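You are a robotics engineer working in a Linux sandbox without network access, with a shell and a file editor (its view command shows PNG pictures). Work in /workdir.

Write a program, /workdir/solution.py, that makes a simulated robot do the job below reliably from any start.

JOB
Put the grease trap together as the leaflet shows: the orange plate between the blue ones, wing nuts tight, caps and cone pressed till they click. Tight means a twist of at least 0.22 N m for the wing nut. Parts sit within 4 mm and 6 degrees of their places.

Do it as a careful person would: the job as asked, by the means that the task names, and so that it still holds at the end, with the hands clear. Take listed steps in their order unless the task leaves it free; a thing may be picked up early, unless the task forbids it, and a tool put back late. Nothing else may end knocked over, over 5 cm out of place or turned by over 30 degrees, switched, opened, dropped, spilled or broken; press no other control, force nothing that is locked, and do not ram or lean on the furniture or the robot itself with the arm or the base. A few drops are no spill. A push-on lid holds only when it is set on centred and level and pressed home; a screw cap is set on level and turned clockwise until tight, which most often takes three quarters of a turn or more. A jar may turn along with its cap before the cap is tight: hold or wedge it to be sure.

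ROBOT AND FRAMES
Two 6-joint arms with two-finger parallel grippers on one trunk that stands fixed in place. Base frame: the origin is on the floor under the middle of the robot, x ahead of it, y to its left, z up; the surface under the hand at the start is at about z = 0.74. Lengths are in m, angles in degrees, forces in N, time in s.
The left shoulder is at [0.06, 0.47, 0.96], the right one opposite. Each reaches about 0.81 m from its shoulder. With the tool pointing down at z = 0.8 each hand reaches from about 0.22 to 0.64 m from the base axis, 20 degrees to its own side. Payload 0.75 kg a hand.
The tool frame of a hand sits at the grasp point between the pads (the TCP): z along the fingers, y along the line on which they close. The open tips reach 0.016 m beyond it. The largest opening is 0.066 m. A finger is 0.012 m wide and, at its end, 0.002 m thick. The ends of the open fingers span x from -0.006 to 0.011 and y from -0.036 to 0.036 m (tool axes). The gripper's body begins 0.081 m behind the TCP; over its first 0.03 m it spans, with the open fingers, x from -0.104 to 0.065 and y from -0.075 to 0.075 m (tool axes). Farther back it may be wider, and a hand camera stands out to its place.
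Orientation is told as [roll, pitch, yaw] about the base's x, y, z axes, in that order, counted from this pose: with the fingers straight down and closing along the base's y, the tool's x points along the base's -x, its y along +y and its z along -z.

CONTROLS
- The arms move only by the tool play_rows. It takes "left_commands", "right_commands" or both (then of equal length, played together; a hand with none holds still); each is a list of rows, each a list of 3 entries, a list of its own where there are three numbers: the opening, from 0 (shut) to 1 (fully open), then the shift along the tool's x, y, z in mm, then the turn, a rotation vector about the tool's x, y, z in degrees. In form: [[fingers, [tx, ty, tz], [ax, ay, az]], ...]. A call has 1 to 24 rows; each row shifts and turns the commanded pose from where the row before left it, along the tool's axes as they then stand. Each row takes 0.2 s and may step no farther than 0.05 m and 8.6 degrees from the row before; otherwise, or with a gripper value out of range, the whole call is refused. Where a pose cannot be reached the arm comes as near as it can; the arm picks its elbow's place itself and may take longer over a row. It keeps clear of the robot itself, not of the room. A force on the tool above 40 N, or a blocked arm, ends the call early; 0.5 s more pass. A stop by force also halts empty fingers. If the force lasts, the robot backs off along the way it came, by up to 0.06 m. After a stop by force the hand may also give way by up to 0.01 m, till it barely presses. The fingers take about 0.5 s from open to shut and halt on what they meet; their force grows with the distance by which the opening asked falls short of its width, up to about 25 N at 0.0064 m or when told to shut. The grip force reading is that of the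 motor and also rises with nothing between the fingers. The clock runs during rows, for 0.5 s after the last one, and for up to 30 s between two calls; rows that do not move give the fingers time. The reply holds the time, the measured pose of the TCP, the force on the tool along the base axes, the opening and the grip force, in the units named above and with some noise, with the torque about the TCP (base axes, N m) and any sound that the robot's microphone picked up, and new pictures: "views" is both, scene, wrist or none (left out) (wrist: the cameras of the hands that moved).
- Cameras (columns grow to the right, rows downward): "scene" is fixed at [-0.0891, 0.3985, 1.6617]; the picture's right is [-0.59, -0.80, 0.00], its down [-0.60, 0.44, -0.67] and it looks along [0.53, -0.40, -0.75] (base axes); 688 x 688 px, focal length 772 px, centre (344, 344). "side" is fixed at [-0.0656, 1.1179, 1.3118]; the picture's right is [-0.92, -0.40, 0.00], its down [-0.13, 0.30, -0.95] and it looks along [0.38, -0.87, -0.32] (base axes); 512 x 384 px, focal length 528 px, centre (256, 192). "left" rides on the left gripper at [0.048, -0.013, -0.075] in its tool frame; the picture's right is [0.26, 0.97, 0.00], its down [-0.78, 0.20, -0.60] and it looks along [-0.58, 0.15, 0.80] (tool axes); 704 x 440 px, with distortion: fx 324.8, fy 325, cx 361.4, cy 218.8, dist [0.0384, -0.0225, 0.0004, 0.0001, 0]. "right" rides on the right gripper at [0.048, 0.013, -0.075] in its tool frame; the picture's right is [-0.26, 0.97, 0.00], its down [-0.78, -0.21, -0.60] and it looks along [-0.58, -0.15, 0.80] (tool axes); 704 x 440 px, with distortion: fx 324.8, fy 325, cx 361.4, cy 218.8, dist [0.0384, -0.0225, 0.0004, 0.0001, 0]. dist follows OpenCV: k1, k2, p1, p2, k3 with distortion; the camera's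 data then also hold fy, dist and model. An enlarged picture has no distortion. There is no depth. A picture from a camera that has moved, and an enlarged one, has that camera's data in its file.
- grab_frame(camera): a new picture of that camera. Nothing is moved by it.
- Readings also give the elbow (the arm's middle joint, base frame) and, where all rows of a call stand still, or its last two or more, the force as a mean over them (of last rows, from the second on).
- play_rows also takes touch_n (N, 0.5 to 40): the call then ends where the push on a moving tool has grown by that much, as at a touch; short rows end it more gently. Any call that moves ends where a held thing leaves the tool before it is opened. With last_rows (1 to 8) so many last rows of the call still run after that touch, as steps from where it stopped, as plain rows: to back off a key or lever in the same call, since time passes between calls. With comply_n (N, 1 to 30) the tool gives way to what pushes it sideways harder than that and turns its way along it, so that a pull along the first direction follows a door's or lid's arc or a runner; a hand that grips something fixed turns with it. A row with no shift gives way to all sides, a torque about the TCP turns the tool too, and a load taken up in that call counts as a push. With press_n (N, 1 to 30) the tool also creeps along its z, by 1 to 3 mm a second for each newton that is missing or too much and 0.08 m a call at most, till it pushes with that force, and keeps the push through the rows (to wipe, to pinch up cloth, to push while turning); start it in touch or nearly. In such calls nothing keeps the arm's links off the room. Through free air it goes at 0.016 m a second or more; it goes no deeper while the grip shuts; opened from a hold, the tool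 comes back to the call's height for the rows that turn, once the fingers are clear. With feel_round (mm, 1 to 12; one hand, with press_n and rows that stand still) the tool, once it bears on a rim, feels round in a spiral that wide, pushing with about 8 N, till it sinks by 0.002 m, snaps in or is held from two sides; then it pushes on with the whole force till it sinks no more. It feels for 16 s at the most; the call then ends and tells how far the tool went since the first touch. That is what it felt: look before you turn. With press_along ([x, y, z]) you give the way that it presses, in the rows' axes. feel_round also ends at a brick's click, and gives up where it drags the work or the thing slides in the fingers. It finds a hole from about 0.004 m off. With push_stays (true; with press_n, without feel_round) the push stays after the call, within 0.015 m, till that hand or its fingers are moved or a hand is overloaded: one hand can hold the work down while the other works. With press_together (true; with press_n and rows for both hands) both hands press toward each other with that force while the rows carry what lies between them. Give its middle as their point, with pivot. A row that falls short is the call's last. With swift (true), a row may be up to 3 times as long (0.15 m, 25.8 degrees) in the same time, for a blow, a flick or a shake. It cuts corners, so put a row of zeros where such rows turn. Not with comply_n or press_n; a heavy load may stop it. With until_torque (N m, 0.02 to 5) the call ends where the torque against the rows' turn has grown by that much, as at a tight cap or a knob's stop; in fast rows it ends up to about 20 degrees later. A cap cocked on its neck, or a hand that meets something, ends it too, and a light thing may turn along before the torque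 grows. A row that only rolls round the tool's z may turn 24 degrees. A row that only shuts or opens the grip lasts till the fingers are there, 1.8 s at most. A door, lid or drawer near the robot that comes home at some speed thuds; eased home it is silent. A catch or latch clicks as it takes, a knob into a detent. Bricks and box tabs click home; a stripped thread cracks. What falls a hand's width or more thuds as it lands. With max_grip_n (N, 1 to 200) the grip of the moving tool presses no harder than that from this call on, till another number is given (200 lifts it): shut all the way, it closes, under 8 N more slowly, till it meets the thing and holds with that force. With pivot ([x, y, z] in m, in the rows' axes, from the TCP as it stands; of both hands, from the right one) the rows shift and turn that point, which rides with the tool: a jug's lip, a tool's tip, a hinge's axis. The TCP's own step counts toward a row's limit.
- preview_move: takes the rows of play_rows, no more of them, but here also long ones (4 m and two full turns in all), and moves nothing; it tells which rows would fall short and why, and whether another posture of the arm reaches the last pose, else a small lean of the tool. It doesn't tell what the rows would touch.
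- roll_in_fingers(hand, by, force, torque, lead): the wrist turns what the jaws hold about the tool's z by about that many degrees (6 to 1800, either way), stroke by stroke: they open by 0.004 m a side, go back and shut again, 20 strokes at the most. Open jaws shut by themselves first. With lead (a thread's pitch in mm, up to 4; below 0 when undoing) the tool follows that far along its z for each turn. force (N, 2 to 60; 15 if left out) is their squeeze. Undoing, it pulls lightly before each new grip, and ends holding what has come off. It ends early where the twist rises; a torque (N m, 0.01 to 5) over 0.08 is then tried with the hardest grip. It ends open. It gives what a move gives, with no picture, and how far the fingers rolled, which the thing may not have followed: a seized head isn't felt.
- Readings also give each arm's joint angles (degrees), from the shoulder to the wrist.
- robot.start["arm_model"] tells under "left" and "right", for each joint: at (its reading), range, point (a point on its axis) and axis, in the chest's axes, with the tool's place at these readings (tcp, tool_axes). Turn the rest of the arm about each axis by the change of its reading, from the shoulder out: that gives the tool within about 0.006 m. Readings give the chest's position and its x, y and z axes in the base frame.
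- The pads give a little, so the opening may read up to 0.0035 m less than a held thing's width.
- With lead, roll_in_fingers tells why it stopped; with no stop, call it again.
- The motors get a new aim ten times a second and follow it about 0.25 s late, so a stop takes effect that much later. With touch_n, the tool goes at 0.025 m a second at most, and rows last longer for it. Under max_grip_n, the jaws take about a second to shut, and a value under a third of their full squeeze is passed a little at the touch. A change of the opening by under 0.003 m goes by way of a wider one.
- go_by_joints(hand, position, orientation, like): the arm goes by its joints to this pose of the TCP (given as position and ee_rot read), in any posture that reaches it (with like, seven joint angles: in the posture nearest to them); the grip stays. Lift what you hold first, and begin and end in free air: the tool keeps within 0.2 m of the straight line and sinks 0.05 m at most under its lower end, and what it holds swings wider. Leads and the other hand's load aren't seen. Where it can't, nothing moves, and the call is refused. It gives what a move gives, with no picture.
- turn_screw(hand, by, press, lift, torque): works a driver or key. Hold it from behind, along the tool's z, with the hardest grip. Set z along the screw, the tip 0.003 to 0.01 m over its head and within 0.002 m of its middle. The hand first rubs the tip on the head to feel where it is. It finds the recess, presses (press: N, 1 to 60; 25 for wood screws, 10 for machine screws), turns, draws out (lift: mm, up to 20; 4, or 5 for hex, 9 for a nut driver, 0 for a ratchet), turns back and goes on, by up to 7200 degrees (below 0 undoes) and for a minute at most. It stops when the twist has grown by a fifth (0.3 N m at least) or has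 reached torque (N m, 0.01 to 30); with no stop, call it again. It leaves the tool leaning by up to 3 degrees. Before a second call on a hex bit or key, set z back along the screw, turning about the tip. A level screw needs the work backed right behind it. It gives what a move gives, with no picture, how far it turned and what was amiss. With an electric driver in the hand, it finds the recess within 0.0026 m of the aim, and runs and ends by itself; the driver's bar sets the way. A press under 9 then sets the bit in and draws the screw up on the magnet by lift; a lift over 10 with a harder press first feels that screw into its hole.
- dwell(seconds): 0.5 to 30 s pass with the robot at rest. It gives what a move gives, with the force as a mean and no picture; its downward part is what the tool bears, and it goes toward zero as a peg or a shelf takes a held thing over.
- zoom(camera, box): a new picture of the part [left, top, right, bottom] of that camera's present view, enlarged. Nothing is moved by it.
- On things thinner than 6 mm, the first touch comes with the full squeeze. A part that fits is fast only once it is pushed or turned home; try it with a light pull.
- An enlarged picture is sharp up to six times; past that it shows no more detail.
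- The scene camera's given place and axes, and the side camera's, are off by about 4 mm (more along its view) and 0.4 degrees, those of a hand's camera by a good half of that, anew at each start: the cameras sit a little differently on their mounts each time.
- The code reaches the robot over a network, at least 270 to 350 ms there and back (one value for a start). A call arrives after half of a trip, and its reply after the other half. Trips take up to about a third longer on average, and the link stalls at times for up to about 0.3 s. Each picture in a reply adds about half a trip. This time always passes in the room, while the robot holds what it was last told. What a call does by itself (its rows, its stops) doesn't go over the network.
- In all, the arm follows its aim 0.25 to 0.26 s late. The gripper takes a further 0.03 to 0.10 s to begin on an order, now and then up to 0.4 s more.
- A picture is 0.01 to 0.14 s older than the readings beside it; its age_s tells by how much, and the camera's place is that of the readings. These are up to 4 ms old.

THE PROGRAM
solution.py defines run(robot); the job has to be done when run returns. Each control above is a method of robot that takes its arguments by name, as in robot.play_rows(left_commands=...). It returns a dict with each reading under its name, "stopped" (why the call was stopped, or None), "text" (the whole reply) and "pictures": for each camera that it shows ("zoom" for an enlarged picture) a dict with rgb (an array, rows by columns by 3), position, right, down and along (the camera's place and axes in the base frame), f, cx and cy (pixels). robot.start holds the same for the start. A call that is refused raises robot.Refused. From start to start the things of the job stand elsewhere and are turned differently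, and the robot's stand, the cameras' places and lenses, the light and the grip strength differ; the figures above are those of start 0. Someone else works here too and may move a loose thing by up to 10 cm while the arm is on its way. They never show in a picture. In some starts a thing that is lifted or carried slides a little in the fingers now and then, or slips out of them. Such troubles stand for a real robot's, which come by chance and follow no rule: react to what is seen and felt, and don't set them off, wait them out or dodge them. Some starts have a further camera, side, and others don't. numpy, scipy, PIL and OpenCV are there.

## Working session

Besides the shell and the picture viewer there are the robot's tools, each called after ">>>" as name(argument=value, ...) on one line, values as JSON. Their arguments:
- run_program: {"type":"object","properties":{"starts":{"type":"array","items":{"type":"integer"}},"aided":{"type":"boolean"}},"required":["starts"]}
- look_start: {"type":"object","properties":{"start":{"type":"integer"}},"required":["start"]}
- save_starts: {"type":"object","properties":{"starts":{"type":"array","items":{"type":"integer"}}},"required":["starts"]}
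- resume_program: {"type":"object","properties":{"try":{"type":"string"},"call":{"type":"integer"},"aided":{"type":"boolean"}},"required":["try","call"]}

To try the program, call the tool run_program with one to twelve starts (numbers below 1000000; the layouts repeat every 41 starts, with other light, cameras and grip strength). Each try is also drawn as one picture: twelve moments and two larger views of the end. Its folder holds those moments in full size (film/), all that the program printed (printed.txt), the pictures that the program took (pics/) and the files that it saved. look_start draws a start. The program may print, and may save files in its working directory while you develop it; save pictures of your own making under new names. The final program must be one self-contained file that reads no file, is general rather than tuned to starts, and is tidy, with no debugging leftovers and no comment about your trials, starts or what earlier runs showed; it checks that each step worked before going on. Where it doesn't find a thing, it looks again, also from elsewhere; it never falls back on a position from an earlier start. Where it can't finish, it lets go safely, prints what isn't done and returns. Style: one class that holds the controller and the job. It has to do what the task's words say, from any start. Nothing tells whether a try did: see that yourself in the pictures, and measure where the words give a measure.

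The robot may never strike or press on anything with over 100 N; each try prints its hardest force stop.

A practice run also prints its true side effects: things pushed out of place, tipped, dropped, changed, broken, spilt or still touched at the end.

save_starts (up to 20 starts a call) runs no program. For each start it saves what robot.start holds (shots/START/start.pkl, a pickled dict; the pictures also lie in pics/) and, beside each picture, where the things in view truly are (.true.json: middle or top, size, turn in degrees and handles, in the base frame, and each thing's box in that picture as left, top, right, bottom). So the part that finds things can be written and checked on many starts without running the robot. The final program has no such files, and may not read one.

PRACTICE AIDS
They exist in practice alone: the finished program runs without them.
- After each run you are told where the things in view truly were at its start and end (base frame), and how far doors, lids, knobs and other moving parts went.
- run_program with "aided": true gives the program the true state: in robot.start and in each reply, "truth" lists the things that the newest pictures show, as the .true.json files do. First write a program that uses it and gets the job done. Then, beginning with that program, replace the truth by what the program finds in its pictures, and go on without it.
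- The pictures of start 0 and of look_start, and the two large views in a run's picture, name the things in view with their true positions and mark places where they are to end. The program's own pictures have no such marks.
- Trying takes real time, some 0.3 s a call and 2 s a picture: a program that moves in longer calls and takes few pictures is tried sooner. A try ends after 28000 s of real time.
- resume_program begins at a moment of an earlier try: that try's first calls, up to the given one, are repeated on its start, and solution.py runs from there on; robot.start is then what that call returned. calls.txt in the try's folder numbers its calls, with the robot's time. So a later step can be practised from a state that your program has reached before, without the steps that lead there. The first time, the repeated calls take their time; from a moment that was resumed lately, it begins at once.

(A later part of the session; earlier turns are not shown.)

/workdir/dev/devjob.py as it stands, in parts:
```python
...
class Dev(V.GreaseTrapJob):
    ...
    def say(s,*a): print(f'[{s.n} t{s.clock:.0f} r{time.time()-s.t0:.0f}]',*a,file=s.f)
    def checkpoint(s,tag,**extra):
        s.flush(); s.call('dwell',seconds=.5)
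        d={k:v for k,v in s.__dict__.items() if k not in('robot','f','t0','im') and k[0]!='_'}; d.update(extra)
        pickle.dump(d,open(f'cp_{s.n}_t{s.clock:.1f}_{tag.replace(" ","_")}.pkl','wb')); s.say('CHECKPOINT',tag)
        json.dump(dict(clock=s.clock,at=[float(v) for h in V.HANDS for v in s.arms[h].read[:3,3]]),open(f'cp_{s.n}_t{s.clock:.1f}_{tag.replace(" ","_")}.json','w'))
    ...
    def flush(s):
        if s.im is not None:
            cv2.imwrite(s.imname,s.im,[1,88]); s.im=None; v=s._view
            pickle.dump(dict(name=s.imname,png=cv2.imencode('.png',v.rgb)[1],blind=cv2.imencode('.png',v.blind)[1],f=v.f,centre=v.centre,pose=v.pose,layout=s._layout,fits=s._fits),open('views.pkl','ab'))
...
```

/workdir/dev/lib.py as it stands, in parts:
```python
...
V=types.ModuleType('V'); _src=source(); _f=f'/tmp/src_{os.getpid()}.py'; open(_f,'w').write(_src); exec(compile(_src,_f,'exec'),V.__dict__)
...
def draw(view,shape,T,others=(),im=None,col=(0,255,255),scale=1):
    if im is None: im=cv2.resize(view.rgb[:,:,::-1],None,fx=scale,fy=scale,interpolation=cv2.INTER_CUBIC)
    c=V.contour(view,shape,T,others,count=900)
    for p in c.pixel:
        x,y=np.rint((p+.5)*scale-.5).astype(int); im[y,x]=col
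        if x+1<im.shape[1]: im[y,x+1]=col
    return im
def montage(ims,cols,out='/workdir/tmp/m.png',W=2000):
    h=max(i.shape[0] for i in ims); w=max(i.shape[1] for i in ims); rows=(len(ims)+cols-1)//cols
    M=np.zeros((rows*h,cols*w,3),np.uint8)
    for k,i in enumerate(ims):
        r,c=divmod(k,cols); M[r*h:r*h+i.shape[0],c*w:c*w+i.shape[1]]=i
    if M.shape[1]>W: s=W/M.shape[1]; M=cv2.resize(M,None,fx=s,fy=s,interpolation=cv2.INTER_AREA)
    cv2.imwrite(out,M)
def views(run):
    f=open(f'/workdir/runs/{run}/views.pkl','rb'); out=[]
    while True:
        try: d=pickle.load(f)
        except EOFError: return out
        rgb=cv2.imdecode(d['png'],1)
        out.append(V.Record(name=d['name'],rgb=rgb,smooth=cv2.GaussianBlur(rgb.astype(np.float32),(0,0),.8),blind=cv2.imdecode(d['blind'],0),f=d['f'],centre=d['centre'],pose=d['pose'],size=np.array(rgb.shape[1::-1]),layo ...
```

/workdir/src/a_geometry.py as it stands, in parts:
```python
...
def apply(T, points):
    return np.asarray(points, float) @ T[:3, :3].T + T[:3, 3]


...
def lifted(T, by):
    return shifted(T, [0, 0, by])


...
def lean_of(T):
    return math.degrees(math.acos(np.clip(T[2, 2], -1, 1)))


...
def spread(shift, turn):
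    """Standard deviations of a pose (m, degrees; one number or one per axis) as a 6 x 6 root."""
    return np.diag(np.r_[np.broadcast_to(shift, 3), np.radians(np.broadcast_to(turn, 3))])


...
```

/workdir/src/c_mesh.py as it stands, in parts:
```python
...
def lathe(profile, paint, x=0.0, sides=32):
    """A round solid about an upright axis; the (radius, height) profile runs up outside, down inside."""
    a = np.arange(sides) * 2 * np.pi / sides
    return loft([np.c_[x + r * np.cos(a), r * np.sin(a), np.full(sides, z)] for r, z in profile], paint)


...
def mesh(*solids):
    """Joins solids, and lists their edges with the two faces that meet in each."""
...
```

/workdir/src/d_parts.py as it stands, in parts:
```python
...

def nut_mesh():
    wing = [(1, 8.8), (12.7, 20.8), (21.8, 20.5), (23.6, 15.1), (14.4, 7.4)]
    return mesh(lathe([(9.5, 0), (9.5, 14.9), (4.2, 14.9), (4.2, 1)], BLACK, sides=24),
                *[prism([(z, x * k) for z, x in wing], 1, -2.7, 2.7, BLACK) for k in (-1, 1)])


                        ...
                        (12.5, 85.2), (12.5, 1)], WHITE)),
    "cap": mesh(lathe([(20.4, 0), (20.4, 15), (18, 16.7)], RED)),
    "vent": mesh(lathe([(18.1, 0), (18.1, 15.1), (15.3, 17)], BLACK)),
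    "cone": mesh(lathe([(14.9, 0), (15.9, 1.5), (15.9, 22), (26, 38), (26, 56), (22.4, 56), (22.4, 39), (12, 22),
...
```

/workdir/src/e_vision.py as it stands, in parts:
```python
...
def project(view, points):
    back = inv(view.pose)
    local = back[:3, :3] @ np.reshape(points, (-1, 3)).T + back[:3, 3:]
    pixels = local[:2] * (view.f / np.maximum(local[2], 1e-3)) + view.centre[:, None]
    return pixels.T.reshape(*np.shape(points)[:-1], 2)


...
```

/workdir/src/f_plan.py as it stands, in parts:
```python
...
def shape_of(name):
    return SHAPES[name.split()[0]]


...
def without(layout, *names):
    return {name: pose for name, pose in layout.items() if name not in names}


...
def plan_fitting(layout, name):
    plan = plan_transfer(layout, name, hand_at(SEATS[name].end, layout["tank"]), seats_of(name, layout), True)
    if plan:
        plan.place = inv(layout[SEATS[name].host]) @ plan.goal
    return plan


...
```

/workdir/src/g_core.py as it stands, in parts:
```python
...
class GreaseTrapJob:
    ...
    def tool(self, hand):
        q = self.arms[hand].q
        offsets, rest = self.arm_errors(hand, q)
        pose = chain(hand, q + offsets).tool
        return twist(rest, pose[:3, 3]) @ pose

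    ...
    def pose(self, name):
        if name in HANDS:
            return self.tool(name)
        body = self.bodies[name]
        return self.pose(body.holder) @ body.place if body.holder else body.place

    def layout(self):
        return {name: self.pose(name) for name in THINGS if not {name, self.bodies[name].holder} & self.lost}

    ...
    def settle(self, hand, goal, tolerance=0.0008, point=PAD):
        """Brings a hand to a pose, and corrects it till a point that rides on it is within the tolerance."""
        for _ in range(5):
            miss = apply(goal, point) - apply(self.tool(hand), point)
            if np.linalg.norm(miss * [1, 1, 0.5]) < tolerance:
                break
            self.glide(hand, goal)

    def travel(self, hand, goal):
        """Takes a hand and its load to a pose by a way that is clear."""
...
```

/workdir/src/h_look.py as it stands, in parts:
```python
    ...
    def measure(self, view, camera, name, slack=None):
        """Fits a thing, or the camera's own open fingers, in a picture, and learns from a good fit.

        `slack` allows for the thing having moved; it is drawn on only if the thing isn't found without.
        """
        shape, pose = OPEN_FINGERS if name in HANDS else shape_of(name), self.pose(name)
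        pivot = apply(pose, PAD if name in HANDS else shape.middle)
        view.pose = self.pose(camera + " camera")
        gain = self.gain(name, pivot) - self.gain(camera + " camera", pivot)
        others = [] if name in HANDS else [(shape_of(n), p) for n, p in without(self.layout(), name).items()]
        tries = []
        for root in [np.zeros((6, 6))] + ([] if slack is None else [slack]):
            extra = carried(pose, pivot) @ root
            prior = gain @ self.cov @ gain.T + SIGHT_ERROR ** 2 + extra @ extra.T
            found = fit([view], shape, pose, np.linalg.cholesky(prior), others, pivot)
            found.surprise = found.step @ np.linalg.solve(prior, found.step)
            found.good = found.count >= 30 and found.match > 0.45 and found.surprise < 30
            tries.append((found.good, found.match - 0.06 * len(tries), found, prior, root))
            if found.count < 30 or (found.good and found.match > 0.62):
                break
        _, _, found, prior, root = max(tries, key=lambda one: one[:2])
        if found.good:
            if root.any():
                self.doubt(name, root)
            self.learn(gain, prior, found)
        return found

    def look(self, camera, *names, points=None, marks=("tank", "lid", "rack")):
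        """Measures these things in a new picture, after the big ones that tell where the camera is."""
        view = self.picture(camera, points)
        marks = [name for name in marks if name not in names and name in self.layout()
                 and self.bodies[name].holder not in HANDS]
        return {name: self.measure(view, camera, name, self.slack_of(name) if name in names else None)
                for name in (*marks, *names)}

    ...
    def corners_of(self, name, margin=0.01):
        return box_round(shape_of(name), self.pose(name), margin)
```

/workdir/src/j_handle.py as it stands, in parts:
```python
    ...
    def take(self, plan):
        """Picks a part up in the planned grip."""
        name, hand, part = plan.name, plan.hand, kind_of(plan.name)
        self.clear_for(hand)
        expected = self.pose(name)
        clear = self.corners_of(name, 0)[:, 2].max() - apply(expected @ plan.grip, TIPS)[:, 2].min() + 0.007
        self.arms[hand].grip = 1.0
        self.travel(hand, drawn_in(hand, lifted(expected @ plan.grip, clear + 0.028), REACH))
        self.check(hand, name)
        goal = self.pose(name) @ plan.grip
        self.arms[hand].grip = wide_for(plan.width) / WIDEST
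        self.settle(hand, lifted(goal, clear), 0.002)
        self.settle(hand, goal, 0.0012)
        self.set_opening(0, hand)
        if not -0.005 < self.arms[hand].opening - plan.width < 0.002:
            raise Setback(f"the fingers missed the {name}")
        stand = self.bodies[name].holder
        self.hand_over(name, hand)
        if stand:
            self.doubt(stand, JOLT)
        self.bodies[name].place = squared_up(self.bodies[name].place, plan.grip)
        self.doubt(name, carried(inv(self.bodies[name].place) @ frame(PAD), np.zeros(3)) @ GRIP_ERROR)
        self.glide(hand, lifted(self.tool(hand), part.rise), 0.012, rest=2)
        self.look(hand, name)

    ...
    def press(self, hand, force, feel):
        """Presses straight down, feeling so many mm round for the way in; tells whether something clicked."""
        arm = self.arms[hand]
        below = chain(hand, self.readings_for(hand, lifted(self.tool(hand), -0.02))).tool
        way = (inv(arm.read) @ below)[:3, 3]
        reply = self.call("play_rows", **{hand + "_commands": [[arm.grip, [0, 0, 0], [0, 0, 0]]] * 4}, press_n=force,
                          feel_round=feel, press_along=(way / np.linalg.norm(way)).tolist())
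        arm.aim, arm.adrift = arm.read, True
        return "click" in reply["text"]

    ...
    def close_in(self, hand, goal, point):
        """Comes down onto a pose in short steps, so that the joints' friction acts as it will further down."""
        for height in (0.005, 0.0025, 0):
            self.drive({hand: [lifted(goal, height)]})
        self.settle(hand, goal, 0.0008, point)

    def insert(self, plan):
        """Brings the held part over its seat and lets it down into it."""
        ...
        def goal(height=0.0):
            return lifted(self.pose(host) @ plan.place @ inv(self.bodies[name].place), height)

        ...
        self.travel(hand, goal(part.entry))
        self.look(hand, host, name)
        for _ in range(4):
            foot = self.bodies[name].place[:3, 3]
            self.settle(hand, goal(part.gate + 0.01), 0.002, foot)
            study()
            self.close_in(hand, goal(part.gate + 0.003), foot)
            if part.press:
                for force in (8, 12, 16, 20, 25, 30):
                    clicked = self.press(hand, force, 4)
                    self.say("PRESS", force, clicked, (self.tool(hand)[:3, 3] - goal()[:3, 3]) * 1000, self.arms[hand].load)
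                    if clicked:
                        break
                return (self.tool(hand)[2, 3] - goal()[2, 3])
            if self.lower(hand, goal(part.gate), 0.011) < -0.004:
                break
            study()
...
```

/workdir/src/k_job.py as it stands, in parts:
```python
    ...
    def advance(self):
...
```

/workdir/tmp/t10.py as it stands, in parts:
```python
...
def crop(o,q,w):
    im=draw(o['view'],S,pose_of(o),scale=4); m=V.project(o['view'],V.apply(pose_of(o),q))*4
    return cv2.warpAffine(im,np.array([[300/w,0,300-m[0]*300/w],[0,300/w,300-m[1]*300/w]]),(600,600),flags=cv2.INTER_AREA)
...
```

View /workdir/tmp/m.png

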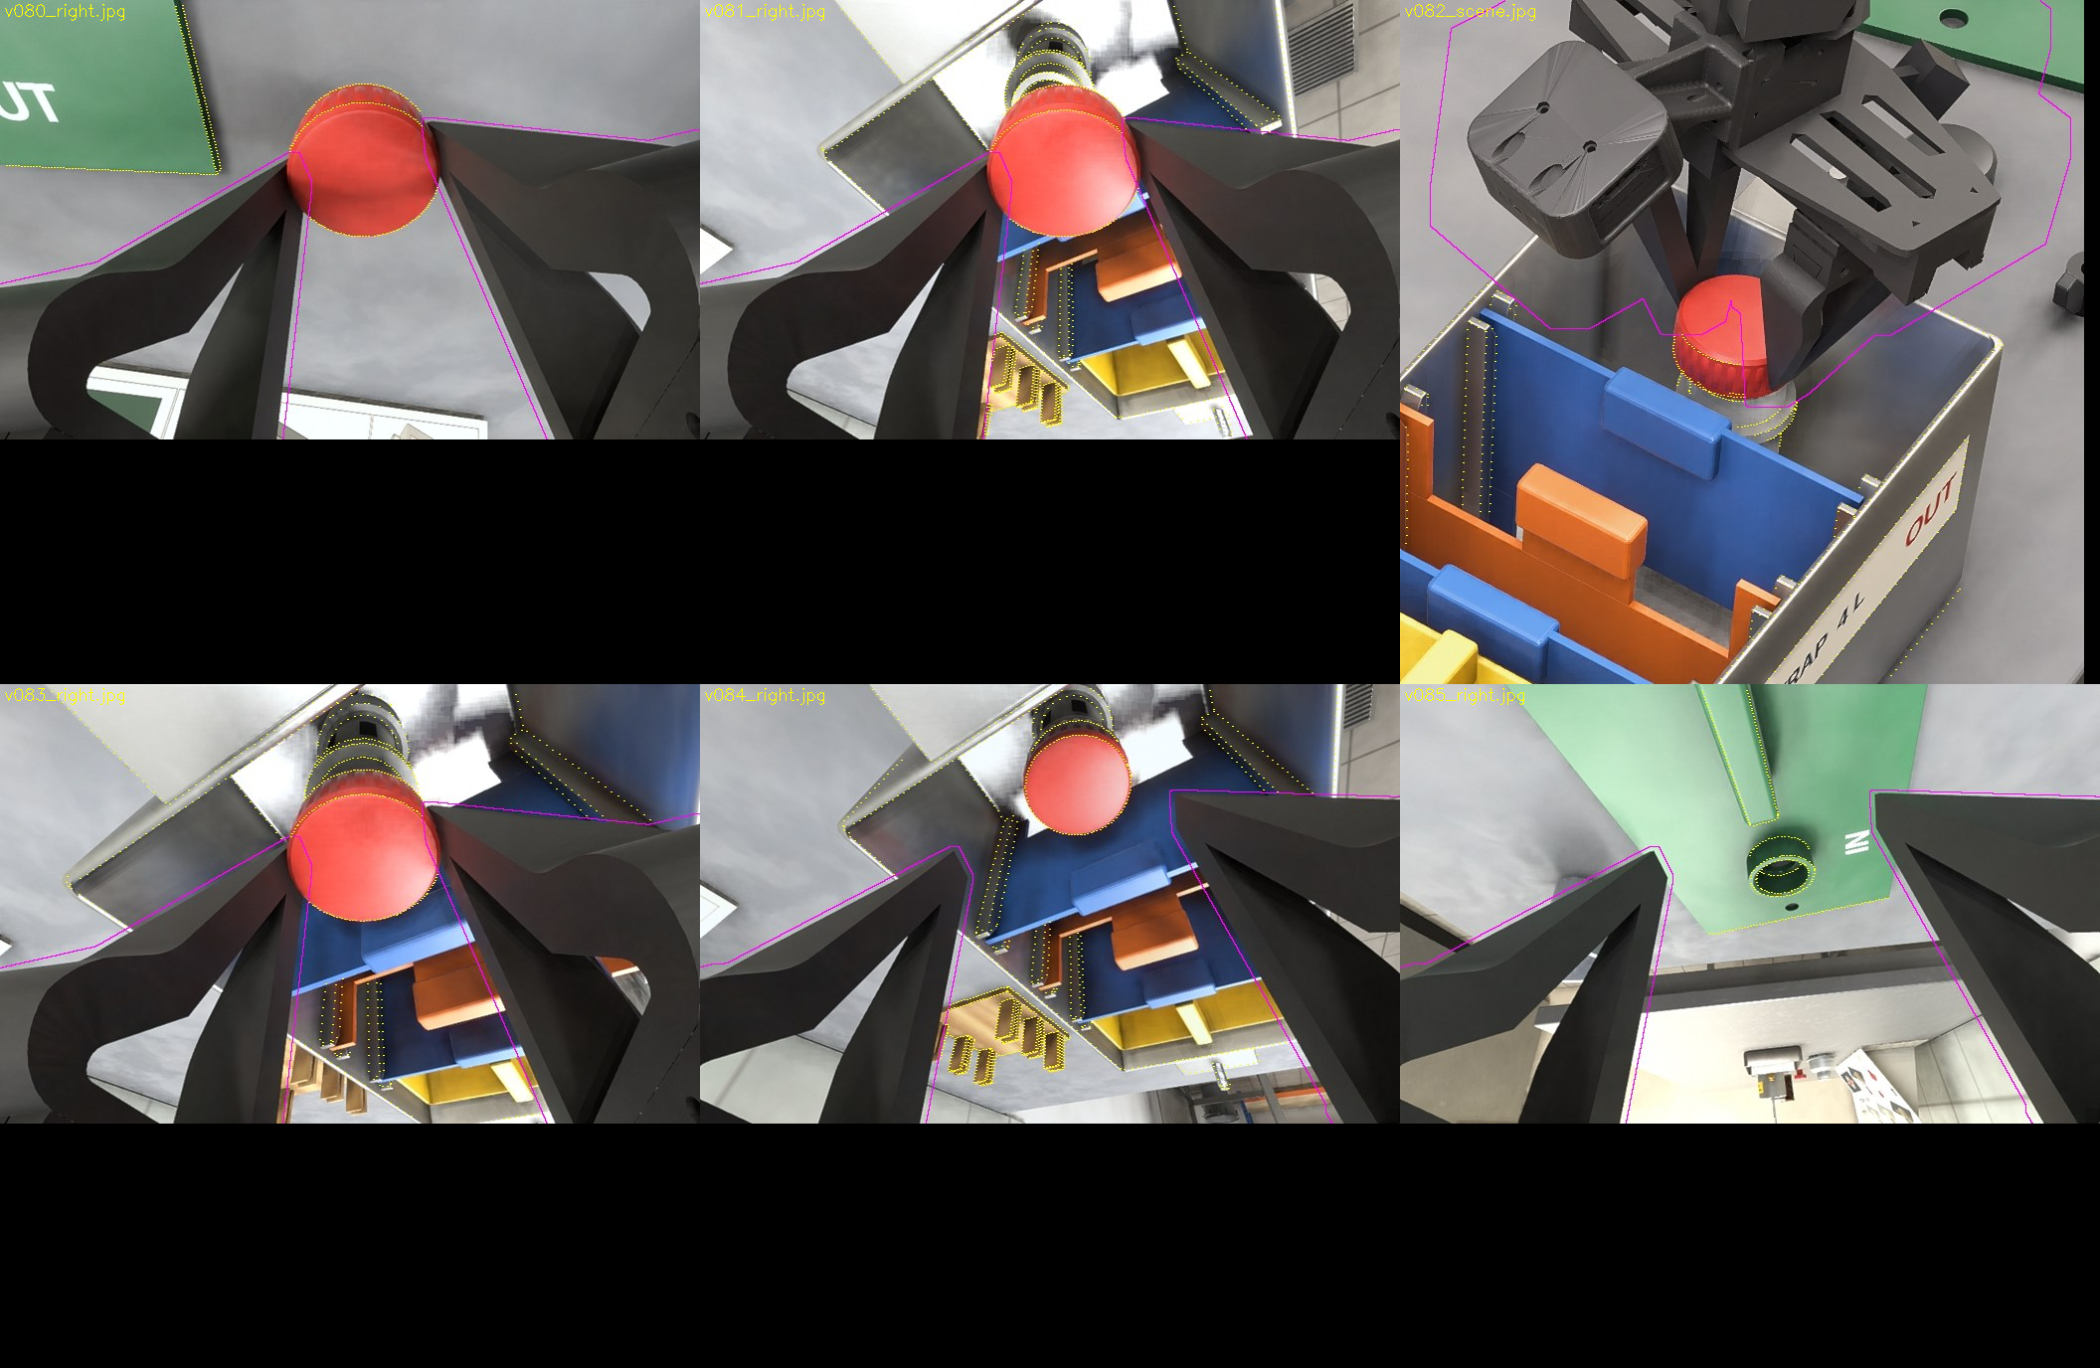

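```bash
cd /workdir && cat > tmp/crop.py <<'E'
import sys; sys.path.insert(0,'/workdir/dev')
from lib import *
# crop.py out cols run:vname:thing ...
ims=[]
for a in sys.argv[3:]:
    run,vn,name=a.split(':'); v=[x for x in views(run) if x.name.startswith(vn)][0]
    sh=V.shape_of(name); P=v.layout[name]
    px=V.project(v,V.apply(P,sh.points)); lo=np.clip(px.min(0)-12,0,v.size).astype(int); hi=np.clip(px.max(0)+12,0,v.size).astype(int)
    k=max(int(640/max(hi-lo)),1)
    raw=cv2.resize(v.rgb[:,:,::-1],None,fx=k,fy=k,interpolation=cv2.INTER_CUBIC)
    im=draw(v,sh,P,[(V.shape_of(n),p) for n,p in V.without(v.layout,name).items()],im=raw.copy(),scale=k)
    for i in(raw,im): ims.append(i[lo[1]*k:hi[1]*k,lo[0]*k:hi[0]*k])
montage(ims,int(sys.argv[2]),sys.argv[1])
E
python tmp/crop.py tmp/m.png 4 025_start1:v080:cap 025_start1:v083:cap 025_start1:v082:cap 025_start1:v085:lid
```

```text
(no output)
```

View /workdir/tmp/m.png

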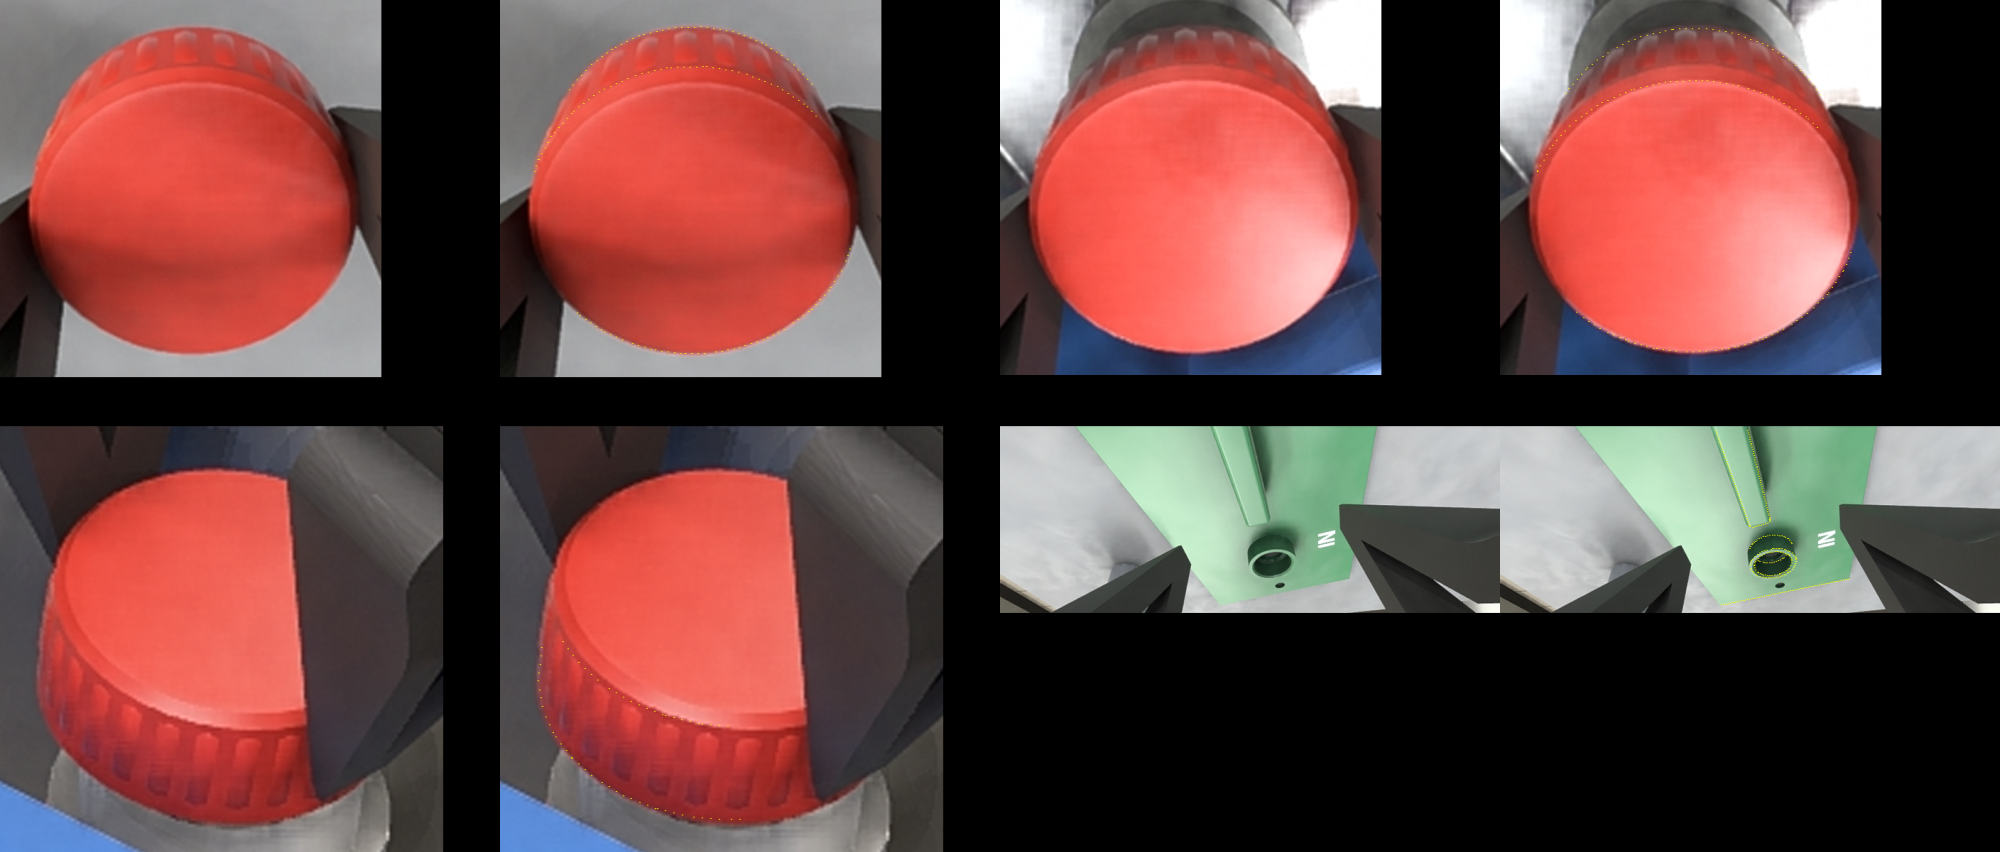

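```bash
cd /workdir && cat > tmp/prof.py <<'E'
import sys; sys.path.insert(0,'/workdir/dev')
from lib import *
def allviews(name,runs):
    out=[]
    for r in runs:
        for v in views(r):
            for n in v.fits:
                if n.split()[0]==name and n in v.layout and v.fits[n]>.4: out.append((r,v,n))
    return out
def test(name,cands,runs,root=V.spread(.0012,3),verbose=True):
    vs=allviews(name,runs); rng=np.random.default_rng(0)
    for label,sh in cands.items():
        rows=[]
        for r,v,n in vs:
            P=v.layout[n]; others=[(V.shape_of(m),p) for m,p in V.without(v.layout,n).items()]
            f=V.fit([v],sh,P,root,others,V.apply(P,sh.middle))
            if f.count>40: rows.append((r[:3]+v.name[:6],f.match,V.lean_of(f.pose),np.linalg.norm(f.step[:3])*1000))
        a=np.array([x[1:] for x in rows]); print(label,len(a),'match %.3f lean %.2f shift %.2f'%tuple(a.mean(0)))
        if verbose: print('    ',' '.join(f'{x[0]}:{x[1]:.2f}/{x[2]:.1f}' for x in rows))
if __name__=='__main__':
    L=lambda p,c:V.mesh(V.lathe(p,c))
    runs=[os.path.basename(os.path.dirname(f)) for f in sorted(glob.glob('/workdir/runs/*/views.pkl'))]; print(runs)
    runs=[r for r in runs if r[:3]>='018']
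    test('cap',{'old':V.SHAPES['cap'],
      'a':L([(20.4,0),(20.4,14.5),(19.2,16.9)],V.RED),'b':L([(20.4,0),(20.4,14),(19.4,16.5)],V.RED),'c':L([(20.4,0),(20.4,13.5),(19.0,16.5)],V.RED),'d':L([(20.4,0),(20.4,14),(19.6,16.8)],V.RED),
      'smooth':L([(20.4,0),(20.4,14),(20,15.4),(19.2,16.4),(18,16.9)],V.RED)},runs)
E
OMP_NUM_THREADS=1 python tmp/prof.py; python -c "
import json
for t in json.load(open('shots/1/pics/000_scene.true.json')): print(t)" | cut -c1-200
```

```text
['018_start1', '019_start1', '019_start2', '022_start1', '023_start1', '025_start1']
old 23 match 0.843 lean 1.46 shift 0.32
     018v036_r:0.85/1.1 018v037_r:0.81/0.1 019v009_s:0.80/0.4 019v025_r:0.90/1.0 019v026_r:0.94/2.6 019v027_r:0.92/1.0 019v028_r:0.79/0.4 019v009_s:0.91/0.1 019v016_l:0.88/0.3 019v021_r:0.87/1.8 019v022_r:0.95/2.8 019v023_r:0.94/1.4 019v024_r:0.83/1.3 022v025_r:0.90/1.5 022v026_r:0.95/2.1 022v027_r:0.91/0.5 022v028_r:0.79/0.7 025v079_r:0.82/0.8 025v080_r:0.73/1.0 025v081_r:0.65/4.7 025v082_s:0.89/3.9 025v083_r:0.71/1.7 025v084_r:0.65/2.5
a 23 match 0.787 lean 2.22 shift 0.99
     018v036_r:0.83/1.4 018v037_r:0.82/0.6 019v009_s:0.73/0.4 019v025_r:0.80/1.0 019v026_r:0.86/3.9 019v027_r:0.78/1.8 019v028_r:0.74/2.0 019v009_s:0.89/0.2 019v016_l:0.75/5.9 019v021_r:0.69/0.7 019v022_r:0.85/2.9 019v023_r:0.87/4.0 019v024_r:0.72/3.1 022v025_r:0.78/0.8 022v026_r:0.86/2.9 022v027_r:0.77/1.8 022v028_r:0.74/1.8 025v079_r:0.76/0.4 025v080_r:0.81/0.4 025v081_r:0.71/1.4 025v082_s:0.86/8.0 025v083_r:0.76/4.7 025v084_r:0.73/0.6
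b 23 match 0.801 lean 2.66 shift 1.10
     018v036_r:0.84/0.9 018v037_r:0.82/0.6 019v009_s:0.77/0.6 019v025_r:0.80/1.6 019v026_r:0.87/3.8 019v027_r:0.86/4.6 019v028_r:0.76/3.2 019v009_s:0.88/0.9 019v016_l:0.78/5.1 019v021_r:0.67/1.1 019v022_r:0.86/3.3 019v023_r:0.88/4.8 019v024_r:0.72/2.9 022v025_r:0.79/0.5 022v026_r:0.86/3.8 022v027_r:0.87/4.9 022v028_r:0.70/3.3 025v079_r:0.81/1.3 025v080_r:0.81/1.3 025v081_r:0.70/1.2 025v082_s:0.89/6.5 025v083_r:0.76/3.8 025v084_r:0.70/1.1
c 23 match 0.786 lean 2.36 shift 1.42
     018v036_r:0.83/1.6 018v037_r:0.81/1.0 019v009_s:0.74/1.2 019v025_r:0.83/1.8 019v026_r:0.85/3.3 019v027_r:0.77/2.6 019v028_r:0.73/2.1 019v009_s:0.88/0.6 019v016_l:0.74/6.5 019v021_r:0.70/2.7 019v022_r:0.85/1.7 019v023_r:0.87/2.6 019v024_r:0.73/2.4 022v025_r:0.83/1.7 022v026_r:0.85/1.7 022v027_r:0.77/2.1 022v028_r:0.74/2.2 025v079_r:0.77/0.4 025v080_r:0.80/0.3 025v081_r:0.70/1.7 025v082_s:0.85/7.6 025v083_r:0.74/5.3 025v084_r:0.72/1.1
d 23 match 0.800 lean 3.91 shift 1.31
     018v036_r:0.84/1.1 018v037_r:0.83/1.1 019v009_s:0.75/1.4 019v025_r:0.79/4.7 019v026_r:0.87/4.2 019v027_r:0.88/6.7 019v028_r:0.72/5.4 019v009_s:0.85/1.6 019v016_l:0.80/4.8 019v021_r:0.73/3.8 019v022_r:0.84/4.7 019v023_r:0.85/7.2 019v024_r:0.76/5.0 022v025_r:0.79/4.6 022v026_r:0.87/4.0 022v027_r:0.87/7.0 022v028_r:0.72/5.6 025v079_r:0.81/2.1 025v080_r:0.81/1.9 025v081_r:0.70/1.5 025v082_s:0.89/6.7 025v083_r:0.74/3.2 025v084_r:0.68/1.8
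smooth 22 match 0.858 lean 1.08 shift 0.75
     018v036_r:0.86/1.3 018v037_r:0.87/0.4 019v009_s:0.80/0.5 019v025_r:0.90/1.3 019v026_r:0.94/1.6 019v027_r:0.92/0.6 019v028_r:0.79/0.4 019v009_s:0.91/0.9 019v016_l:0.89/0.3 019v021_r:0.87/1.6 019v022_r:0.94/2.0 019v023_r:0.93/2.3 019v024_r:0.83/1.6 022v025_r:0.90/1.8 022v026_r:0.94/1.0 022v027_r:0.92/0.9 022v028_r:0.79/0.9 025v079_r:0.89/0.8 025v080_r:0.91/1.1 025v081_r:0.72/0.8 025v083_r:0.73/0.8 025v084_r:0.62/1.0
time_s
things
```

```bash
cd /workdir && cat > tmp/prof2.py <<'E'
import sys; sys.path.insert(0,'/workdir/tmp')
from prof import *
L=lambda p,c:V.mesh(V.lathe(p,c))
def dome(R,H,r): return [(R,0)]+[(R-r+r*np.cos(a),H-r+r*np.sin(a)) for a in np.radians([0,30,60,90])]
runs=['018_start1', '019_start1', '019_start2', '022_start1', '023_start1', '025_start1']
if sys.argv[1]=='cap': test('cap',{f'{R} {H} {r}':L(dome(R,H,r),V.RED) for R,H,r in((20.4,16.3,2),(20.4,16.7,3),(20.4,16.3,3),(20.4,16,2),(20.2,16.3,2),(20.6,16.3,3))},runs,verbose=False)
else: test('vent',{'old':V.SHAPES['vent']}|{f'{R} {H} {r}':L(dome(R,H,r),V.BLACK) for R,H,r in((18.1,17,2),(18.1,17,3),(18.1,16.5,2),(18.1,16.5,3),(17.9,17,3))},runs,verbose=False)
E
(OMP_NUM_THREADS=1 python tmp/prof2.py cap > tmp/o1 &  OMP_NUM_THREADS=1 python tmp/prof2.py vent > tmp/o2; wait); cat tmp/o1 tmp/o2;  python -c "
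import json
for t in json.load(open('shots/1/pics/000_scene.true.json'))['things']: print(t)" | cut -c1-200
```

```text
20.4 16.3 2 22 match 0.858 lean 1.11 shift 0.58
20.4 16.7 3 22 match 0.855 lean 1.14 shift 0.97
20.4 16.3 3 22 match 0.855 lean 1.36 shift 1.36
20.4 16 2 22 match 0.858 lean 1.21 shift 0.79
20.2 16.3 2 22 match 0.856 lean 1.27 shift 1.53
20.6 16.3 3 22 match 0.856 lean 1.18 shift 0.62
old 3 match 0.888 lean 0.22 shift 1.10
18.1 17 2 3 match 0.922 lean 2.46 shift 1.83
18.1 17 3 3 match 0.934 lean 0.78 shift 0.38
18.1 16.5 2 3 match 0.933 lean 1.03 shift 0.71
18.1 16.5 3 3 match 0.931 lean 1.07 shift 1.10
17.9 17 3 3 match 0.925 lean 1.09 shift 2.27
{'name': 'baffle plate', 'centre': [0.657, 0.241, 0.801], 'size': [0.012, 0.141, 0.106], 'yaw': -90.0, 'tilt': 0, 'foot_top_z': [0.748, 0.853], 'box': [157, 298, 224, 366]}
{'name': 'weir plate', 'centre': [0.657, 0.296, 0.801], 'size': [0.012, 0.141, 0.106], 'yaw': -90.0, 'tilt': 0, 'foot_top_z': [0.748, 0.853], 'box': [135, 317, 204, 386]}
{'name': 'baffle plate', 'centre': [0.657, 0.186, 0.801], 'size': [0.012, 0.141, 0.106], 'yaw': -90.0, 'tilt': 0, 'foot_top_z': [0.748, 0.853], 'box': [178, 280, 242, 343]}
{'name': 'scrap basket', 'centre': [0.437, 0.202, 0.774], 'size': [0.072, 0.138, 0.068], 'yaw': 120.0, 'tilt': 0, 'foot_top_z': [0.74, 0.808], 'box': [256, 356, 337, 411]}
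{'name': 'standpipe', 'centre': [0.386, 0.011, 0.782], 'size': [0.039, 0.039, 0.085], 'yaw': 63.0, 'tilt': 0, 'foot_top_z': [0.74, 0.825], 'box': [370, 305, 390, 345]}
{'name': 'trap lid', 'centre': [0.474, -0.497, 0.756], 'size': [0.336, 0.154, 0.033], 'yaw': 102.0, 'tilt': 0, 'foot_top_z': [0.74, 0.773], 'box': [409, 140, 511, 240]}
{'name': 'pipe cap', 'centre': [0.391, -0.068, 0.748], 'size': [0.041, 0.041, 0.017], 'yaw': 117.0, 'tilt': 0, 'foot_top_z': [0.74, 0.757], 'box': [388, 301, 408, 321]}
{'name': 'wing nut', 'centre': [0.325, -0.075, 0.752], 'size': [0.042, 0.019, 0.024], 'yaw': 171.0, 'tilt': 0, 'foot_top_z': [0.74, 0.764], 'box': [419, 312, 437, 329]}
{'name': 'wing nut', 'centre': [0.332, -0.25, 0.752], 'size': [0.042, 0.019, 0.024], 'yaw': -97.0, 'tilt': 0, 'foot_top_z': [0.74, 0.764], 'box': [460, 259, 474, 275]}
{'name': 'inlet cone', 'centre': [0.385, -0.154, 0.768], 'size': [0.052, 0.052, 0.056], 'yaw': 98.0, 'tilt': 0, 'foot_top_z': [0.74, 0.796], 'box': [411, 261, 437, 294]}
{'name': 'vent cap', 'centre': [0.402, -0.27, 0.749], 'size': [0.036, 0.036, 0.018], 'yaw': -143.0, 'tilt': 0, 'foot_top_z': [0.74, 0.758], 'box': [434, 243, 451, 259]}
{'name': 'grease trap tank', 'centre': [0.535, -0.05, 0.808], 'size': [0.336, 0.15, 0.137], 'yaw': -90.0, 'tilt': 0, 'foot_top_z': [0.74, 0.877], 'box': [261, 196, 402, 344]}
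```

```bash
cd /workdir && python - <<'E'
s=open('src/d_parts.py').read()
s=s.replace('''mesh(lathe([(20.4, 0), (20.4, 15), (18, 16.7)], RED))''','cap_mesh(20.4, 16.6, 2, RED)').replace('''mesh(lathe([(18.1, 0), (18.1, 15.1), (15.3, 17)], BLACK))''','cap_mesh(18.1, 17.4, 3, BLACK)')
s=s.replace('''def nut_mesh():''','''def cap_mesh(radius, height, edge, paint):
    return mesh(lathe([(radius, 0)] + [(radius - edge * (1 - math.cos(a)), height - edge * (1 - math.sin(a)))
                                       for a in np.radians([0, 30, 60, 90])], paint))


def nut_mesh():''')
open('src/d_parts.py','w').write(s)
s=open('src/j_handle.py').read()
s=s.replace('''return "click" in reply["text"]''','''return any(sound in reply.get("heard", "") for sound in ("snap", "click"))''')
s=s.replace("plan.width < 0.002:","plan.width < 0.004:")
s=s.replace("for force in (8, 12, 16, 20, 25, 30):","for force in (12, 20):")
open('src/j_handle.py','w').write(s)
s=open('src/h_look.py').read()
s=s.replace("found.match - 0.06 * len(tries)","found.match - 0.08 * len(tries)")
open('src/h_look.py','w').write(s)
E
cat > solution.py <<'E'
import sys; sys.path.insert(0,'/workdir/dev')
from devjob import *
def run(robot):
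    J=Dev(robot)
    try:
        bad=0
        while len(J.seated)<7 and bad<3:
            try:
                n=len(J.seated); J.advance()
                if len(J.seated)>n: J.checkpoint(J.seated[-1])
            except V.Setback as e:
                J.say('SETBACK',e); bad+=1
                if not J.lost: return
        p=V.plan_fitting(J.layout(),'nut in'); J.take(p)
        name,hand=p.name,p.hand; goal=lambda h:V.lifted(J.pose('tank')@p.place@V.inv(J.bodies[name].place),h)
        J.travel(hand,goal(.028)); J.look(hand,'tank','lid',name,marks=())
        foot=J.bodies[name].place[:3,3]; J.settle(hand,goal(.022),.002,foot); J.look(hand,'tank','lid',name,marks=()); J.look('scene','tank','lid',name,points=J.corners_of(name,.06))
        J.close_in(hand,goal(.017),foot); J.checkpoint('over stud',_p=p)
        J.press(hand,5,3); J.say('PRESS',(J.tool(hand)[:3,3]-goal(0)[:3,3])*1000,J.arms[hand].load)
        J.look(hand,'tank','lid',name,marks=()); J.look('scene','tank','lid',name,points=J.corners_of(name,.02))
    finally: J.flush()
E
```

```text
(no output)
```

>>> resume_program(try="025_start1", call=446, aided=true)

```text
start 1: the program ran to its end; ended at 1060 s after 62 calls; force stops 0; side effects: trap nut is still touched; picture: runs/026_start1/film.png
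truly, at the start (base frame, m): baffle plate middle [0.657, 0.241, 0.801], turned -90.0 degrees; weir plate middle [0.657, 0.296, 0.801], turned -90.0 degrees; baffle plate middle [0.657, 0.186, 0.801], turned -90.0 degrees; scrap basket middle [0.437, 0.202, 0.774], turned 120.0 degrees; standpipe middle [0.386, 0.011, 0.782], turned 63.0 degrees; trap lid middle [0.474, -0.497, 0.756], turned 102.0 degrees; pipe cap middle [0.391, -0.068, 0.748], turned 117.0 degrees; wing nut middle [0.325, -0.075, 0.752], turned 171.0 degrees; wing nut middle [0.332, -0.25, 0.752], turned -97.0 degrees; inlet cone middle [0.385, -0.154, 0.768], turned 98.0 degrees; vent cap middle [0.402, -0.27, 0.749], turned -143.0 degrees; grease trap tank middle [0.535, -0.05, 0.808], turned -90.0 degrees
truly, at the end (base frame, m): baffle plate middle [0.378, -0.028, 0.801], turned -90.0 degrees; weir plate middle [0.378, 0.022, 0.801], turned -90.0 degrees; baffle plate middle [0.378, 0.071, 0.801], turned -90.0 degrees; scrap basket middle [0.379, 0.12, 0.818], turned 90.0 degrees; trap lid middle [0.378, 0.027, 0.875], turned -90.0 degrees; pipe cap middle [0.377, -0.071, 0.83], turned -56.0 degrees; wing nut middle [0.378, 0.179, 0.883], turned 148.0 degrees; wing nut middle [0.332, -0.25, 0.752], turned -97.0 degrees; inlet cone middle [0.36, -0.606, 0.768], turned 43.0 degrees; vent cap middle [0.402, -0.27, 0.749], turned -143.0 degrees; grease trap tank middle [0.377, 0.027, 0.808], turned -90.0 degrees; slotted drying block middle [0.657, 0.237, 0.767], turned -89.0 degrees
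resuming /workdir/runs/025_start1/cp_446_t939.9_cap.pkl
```

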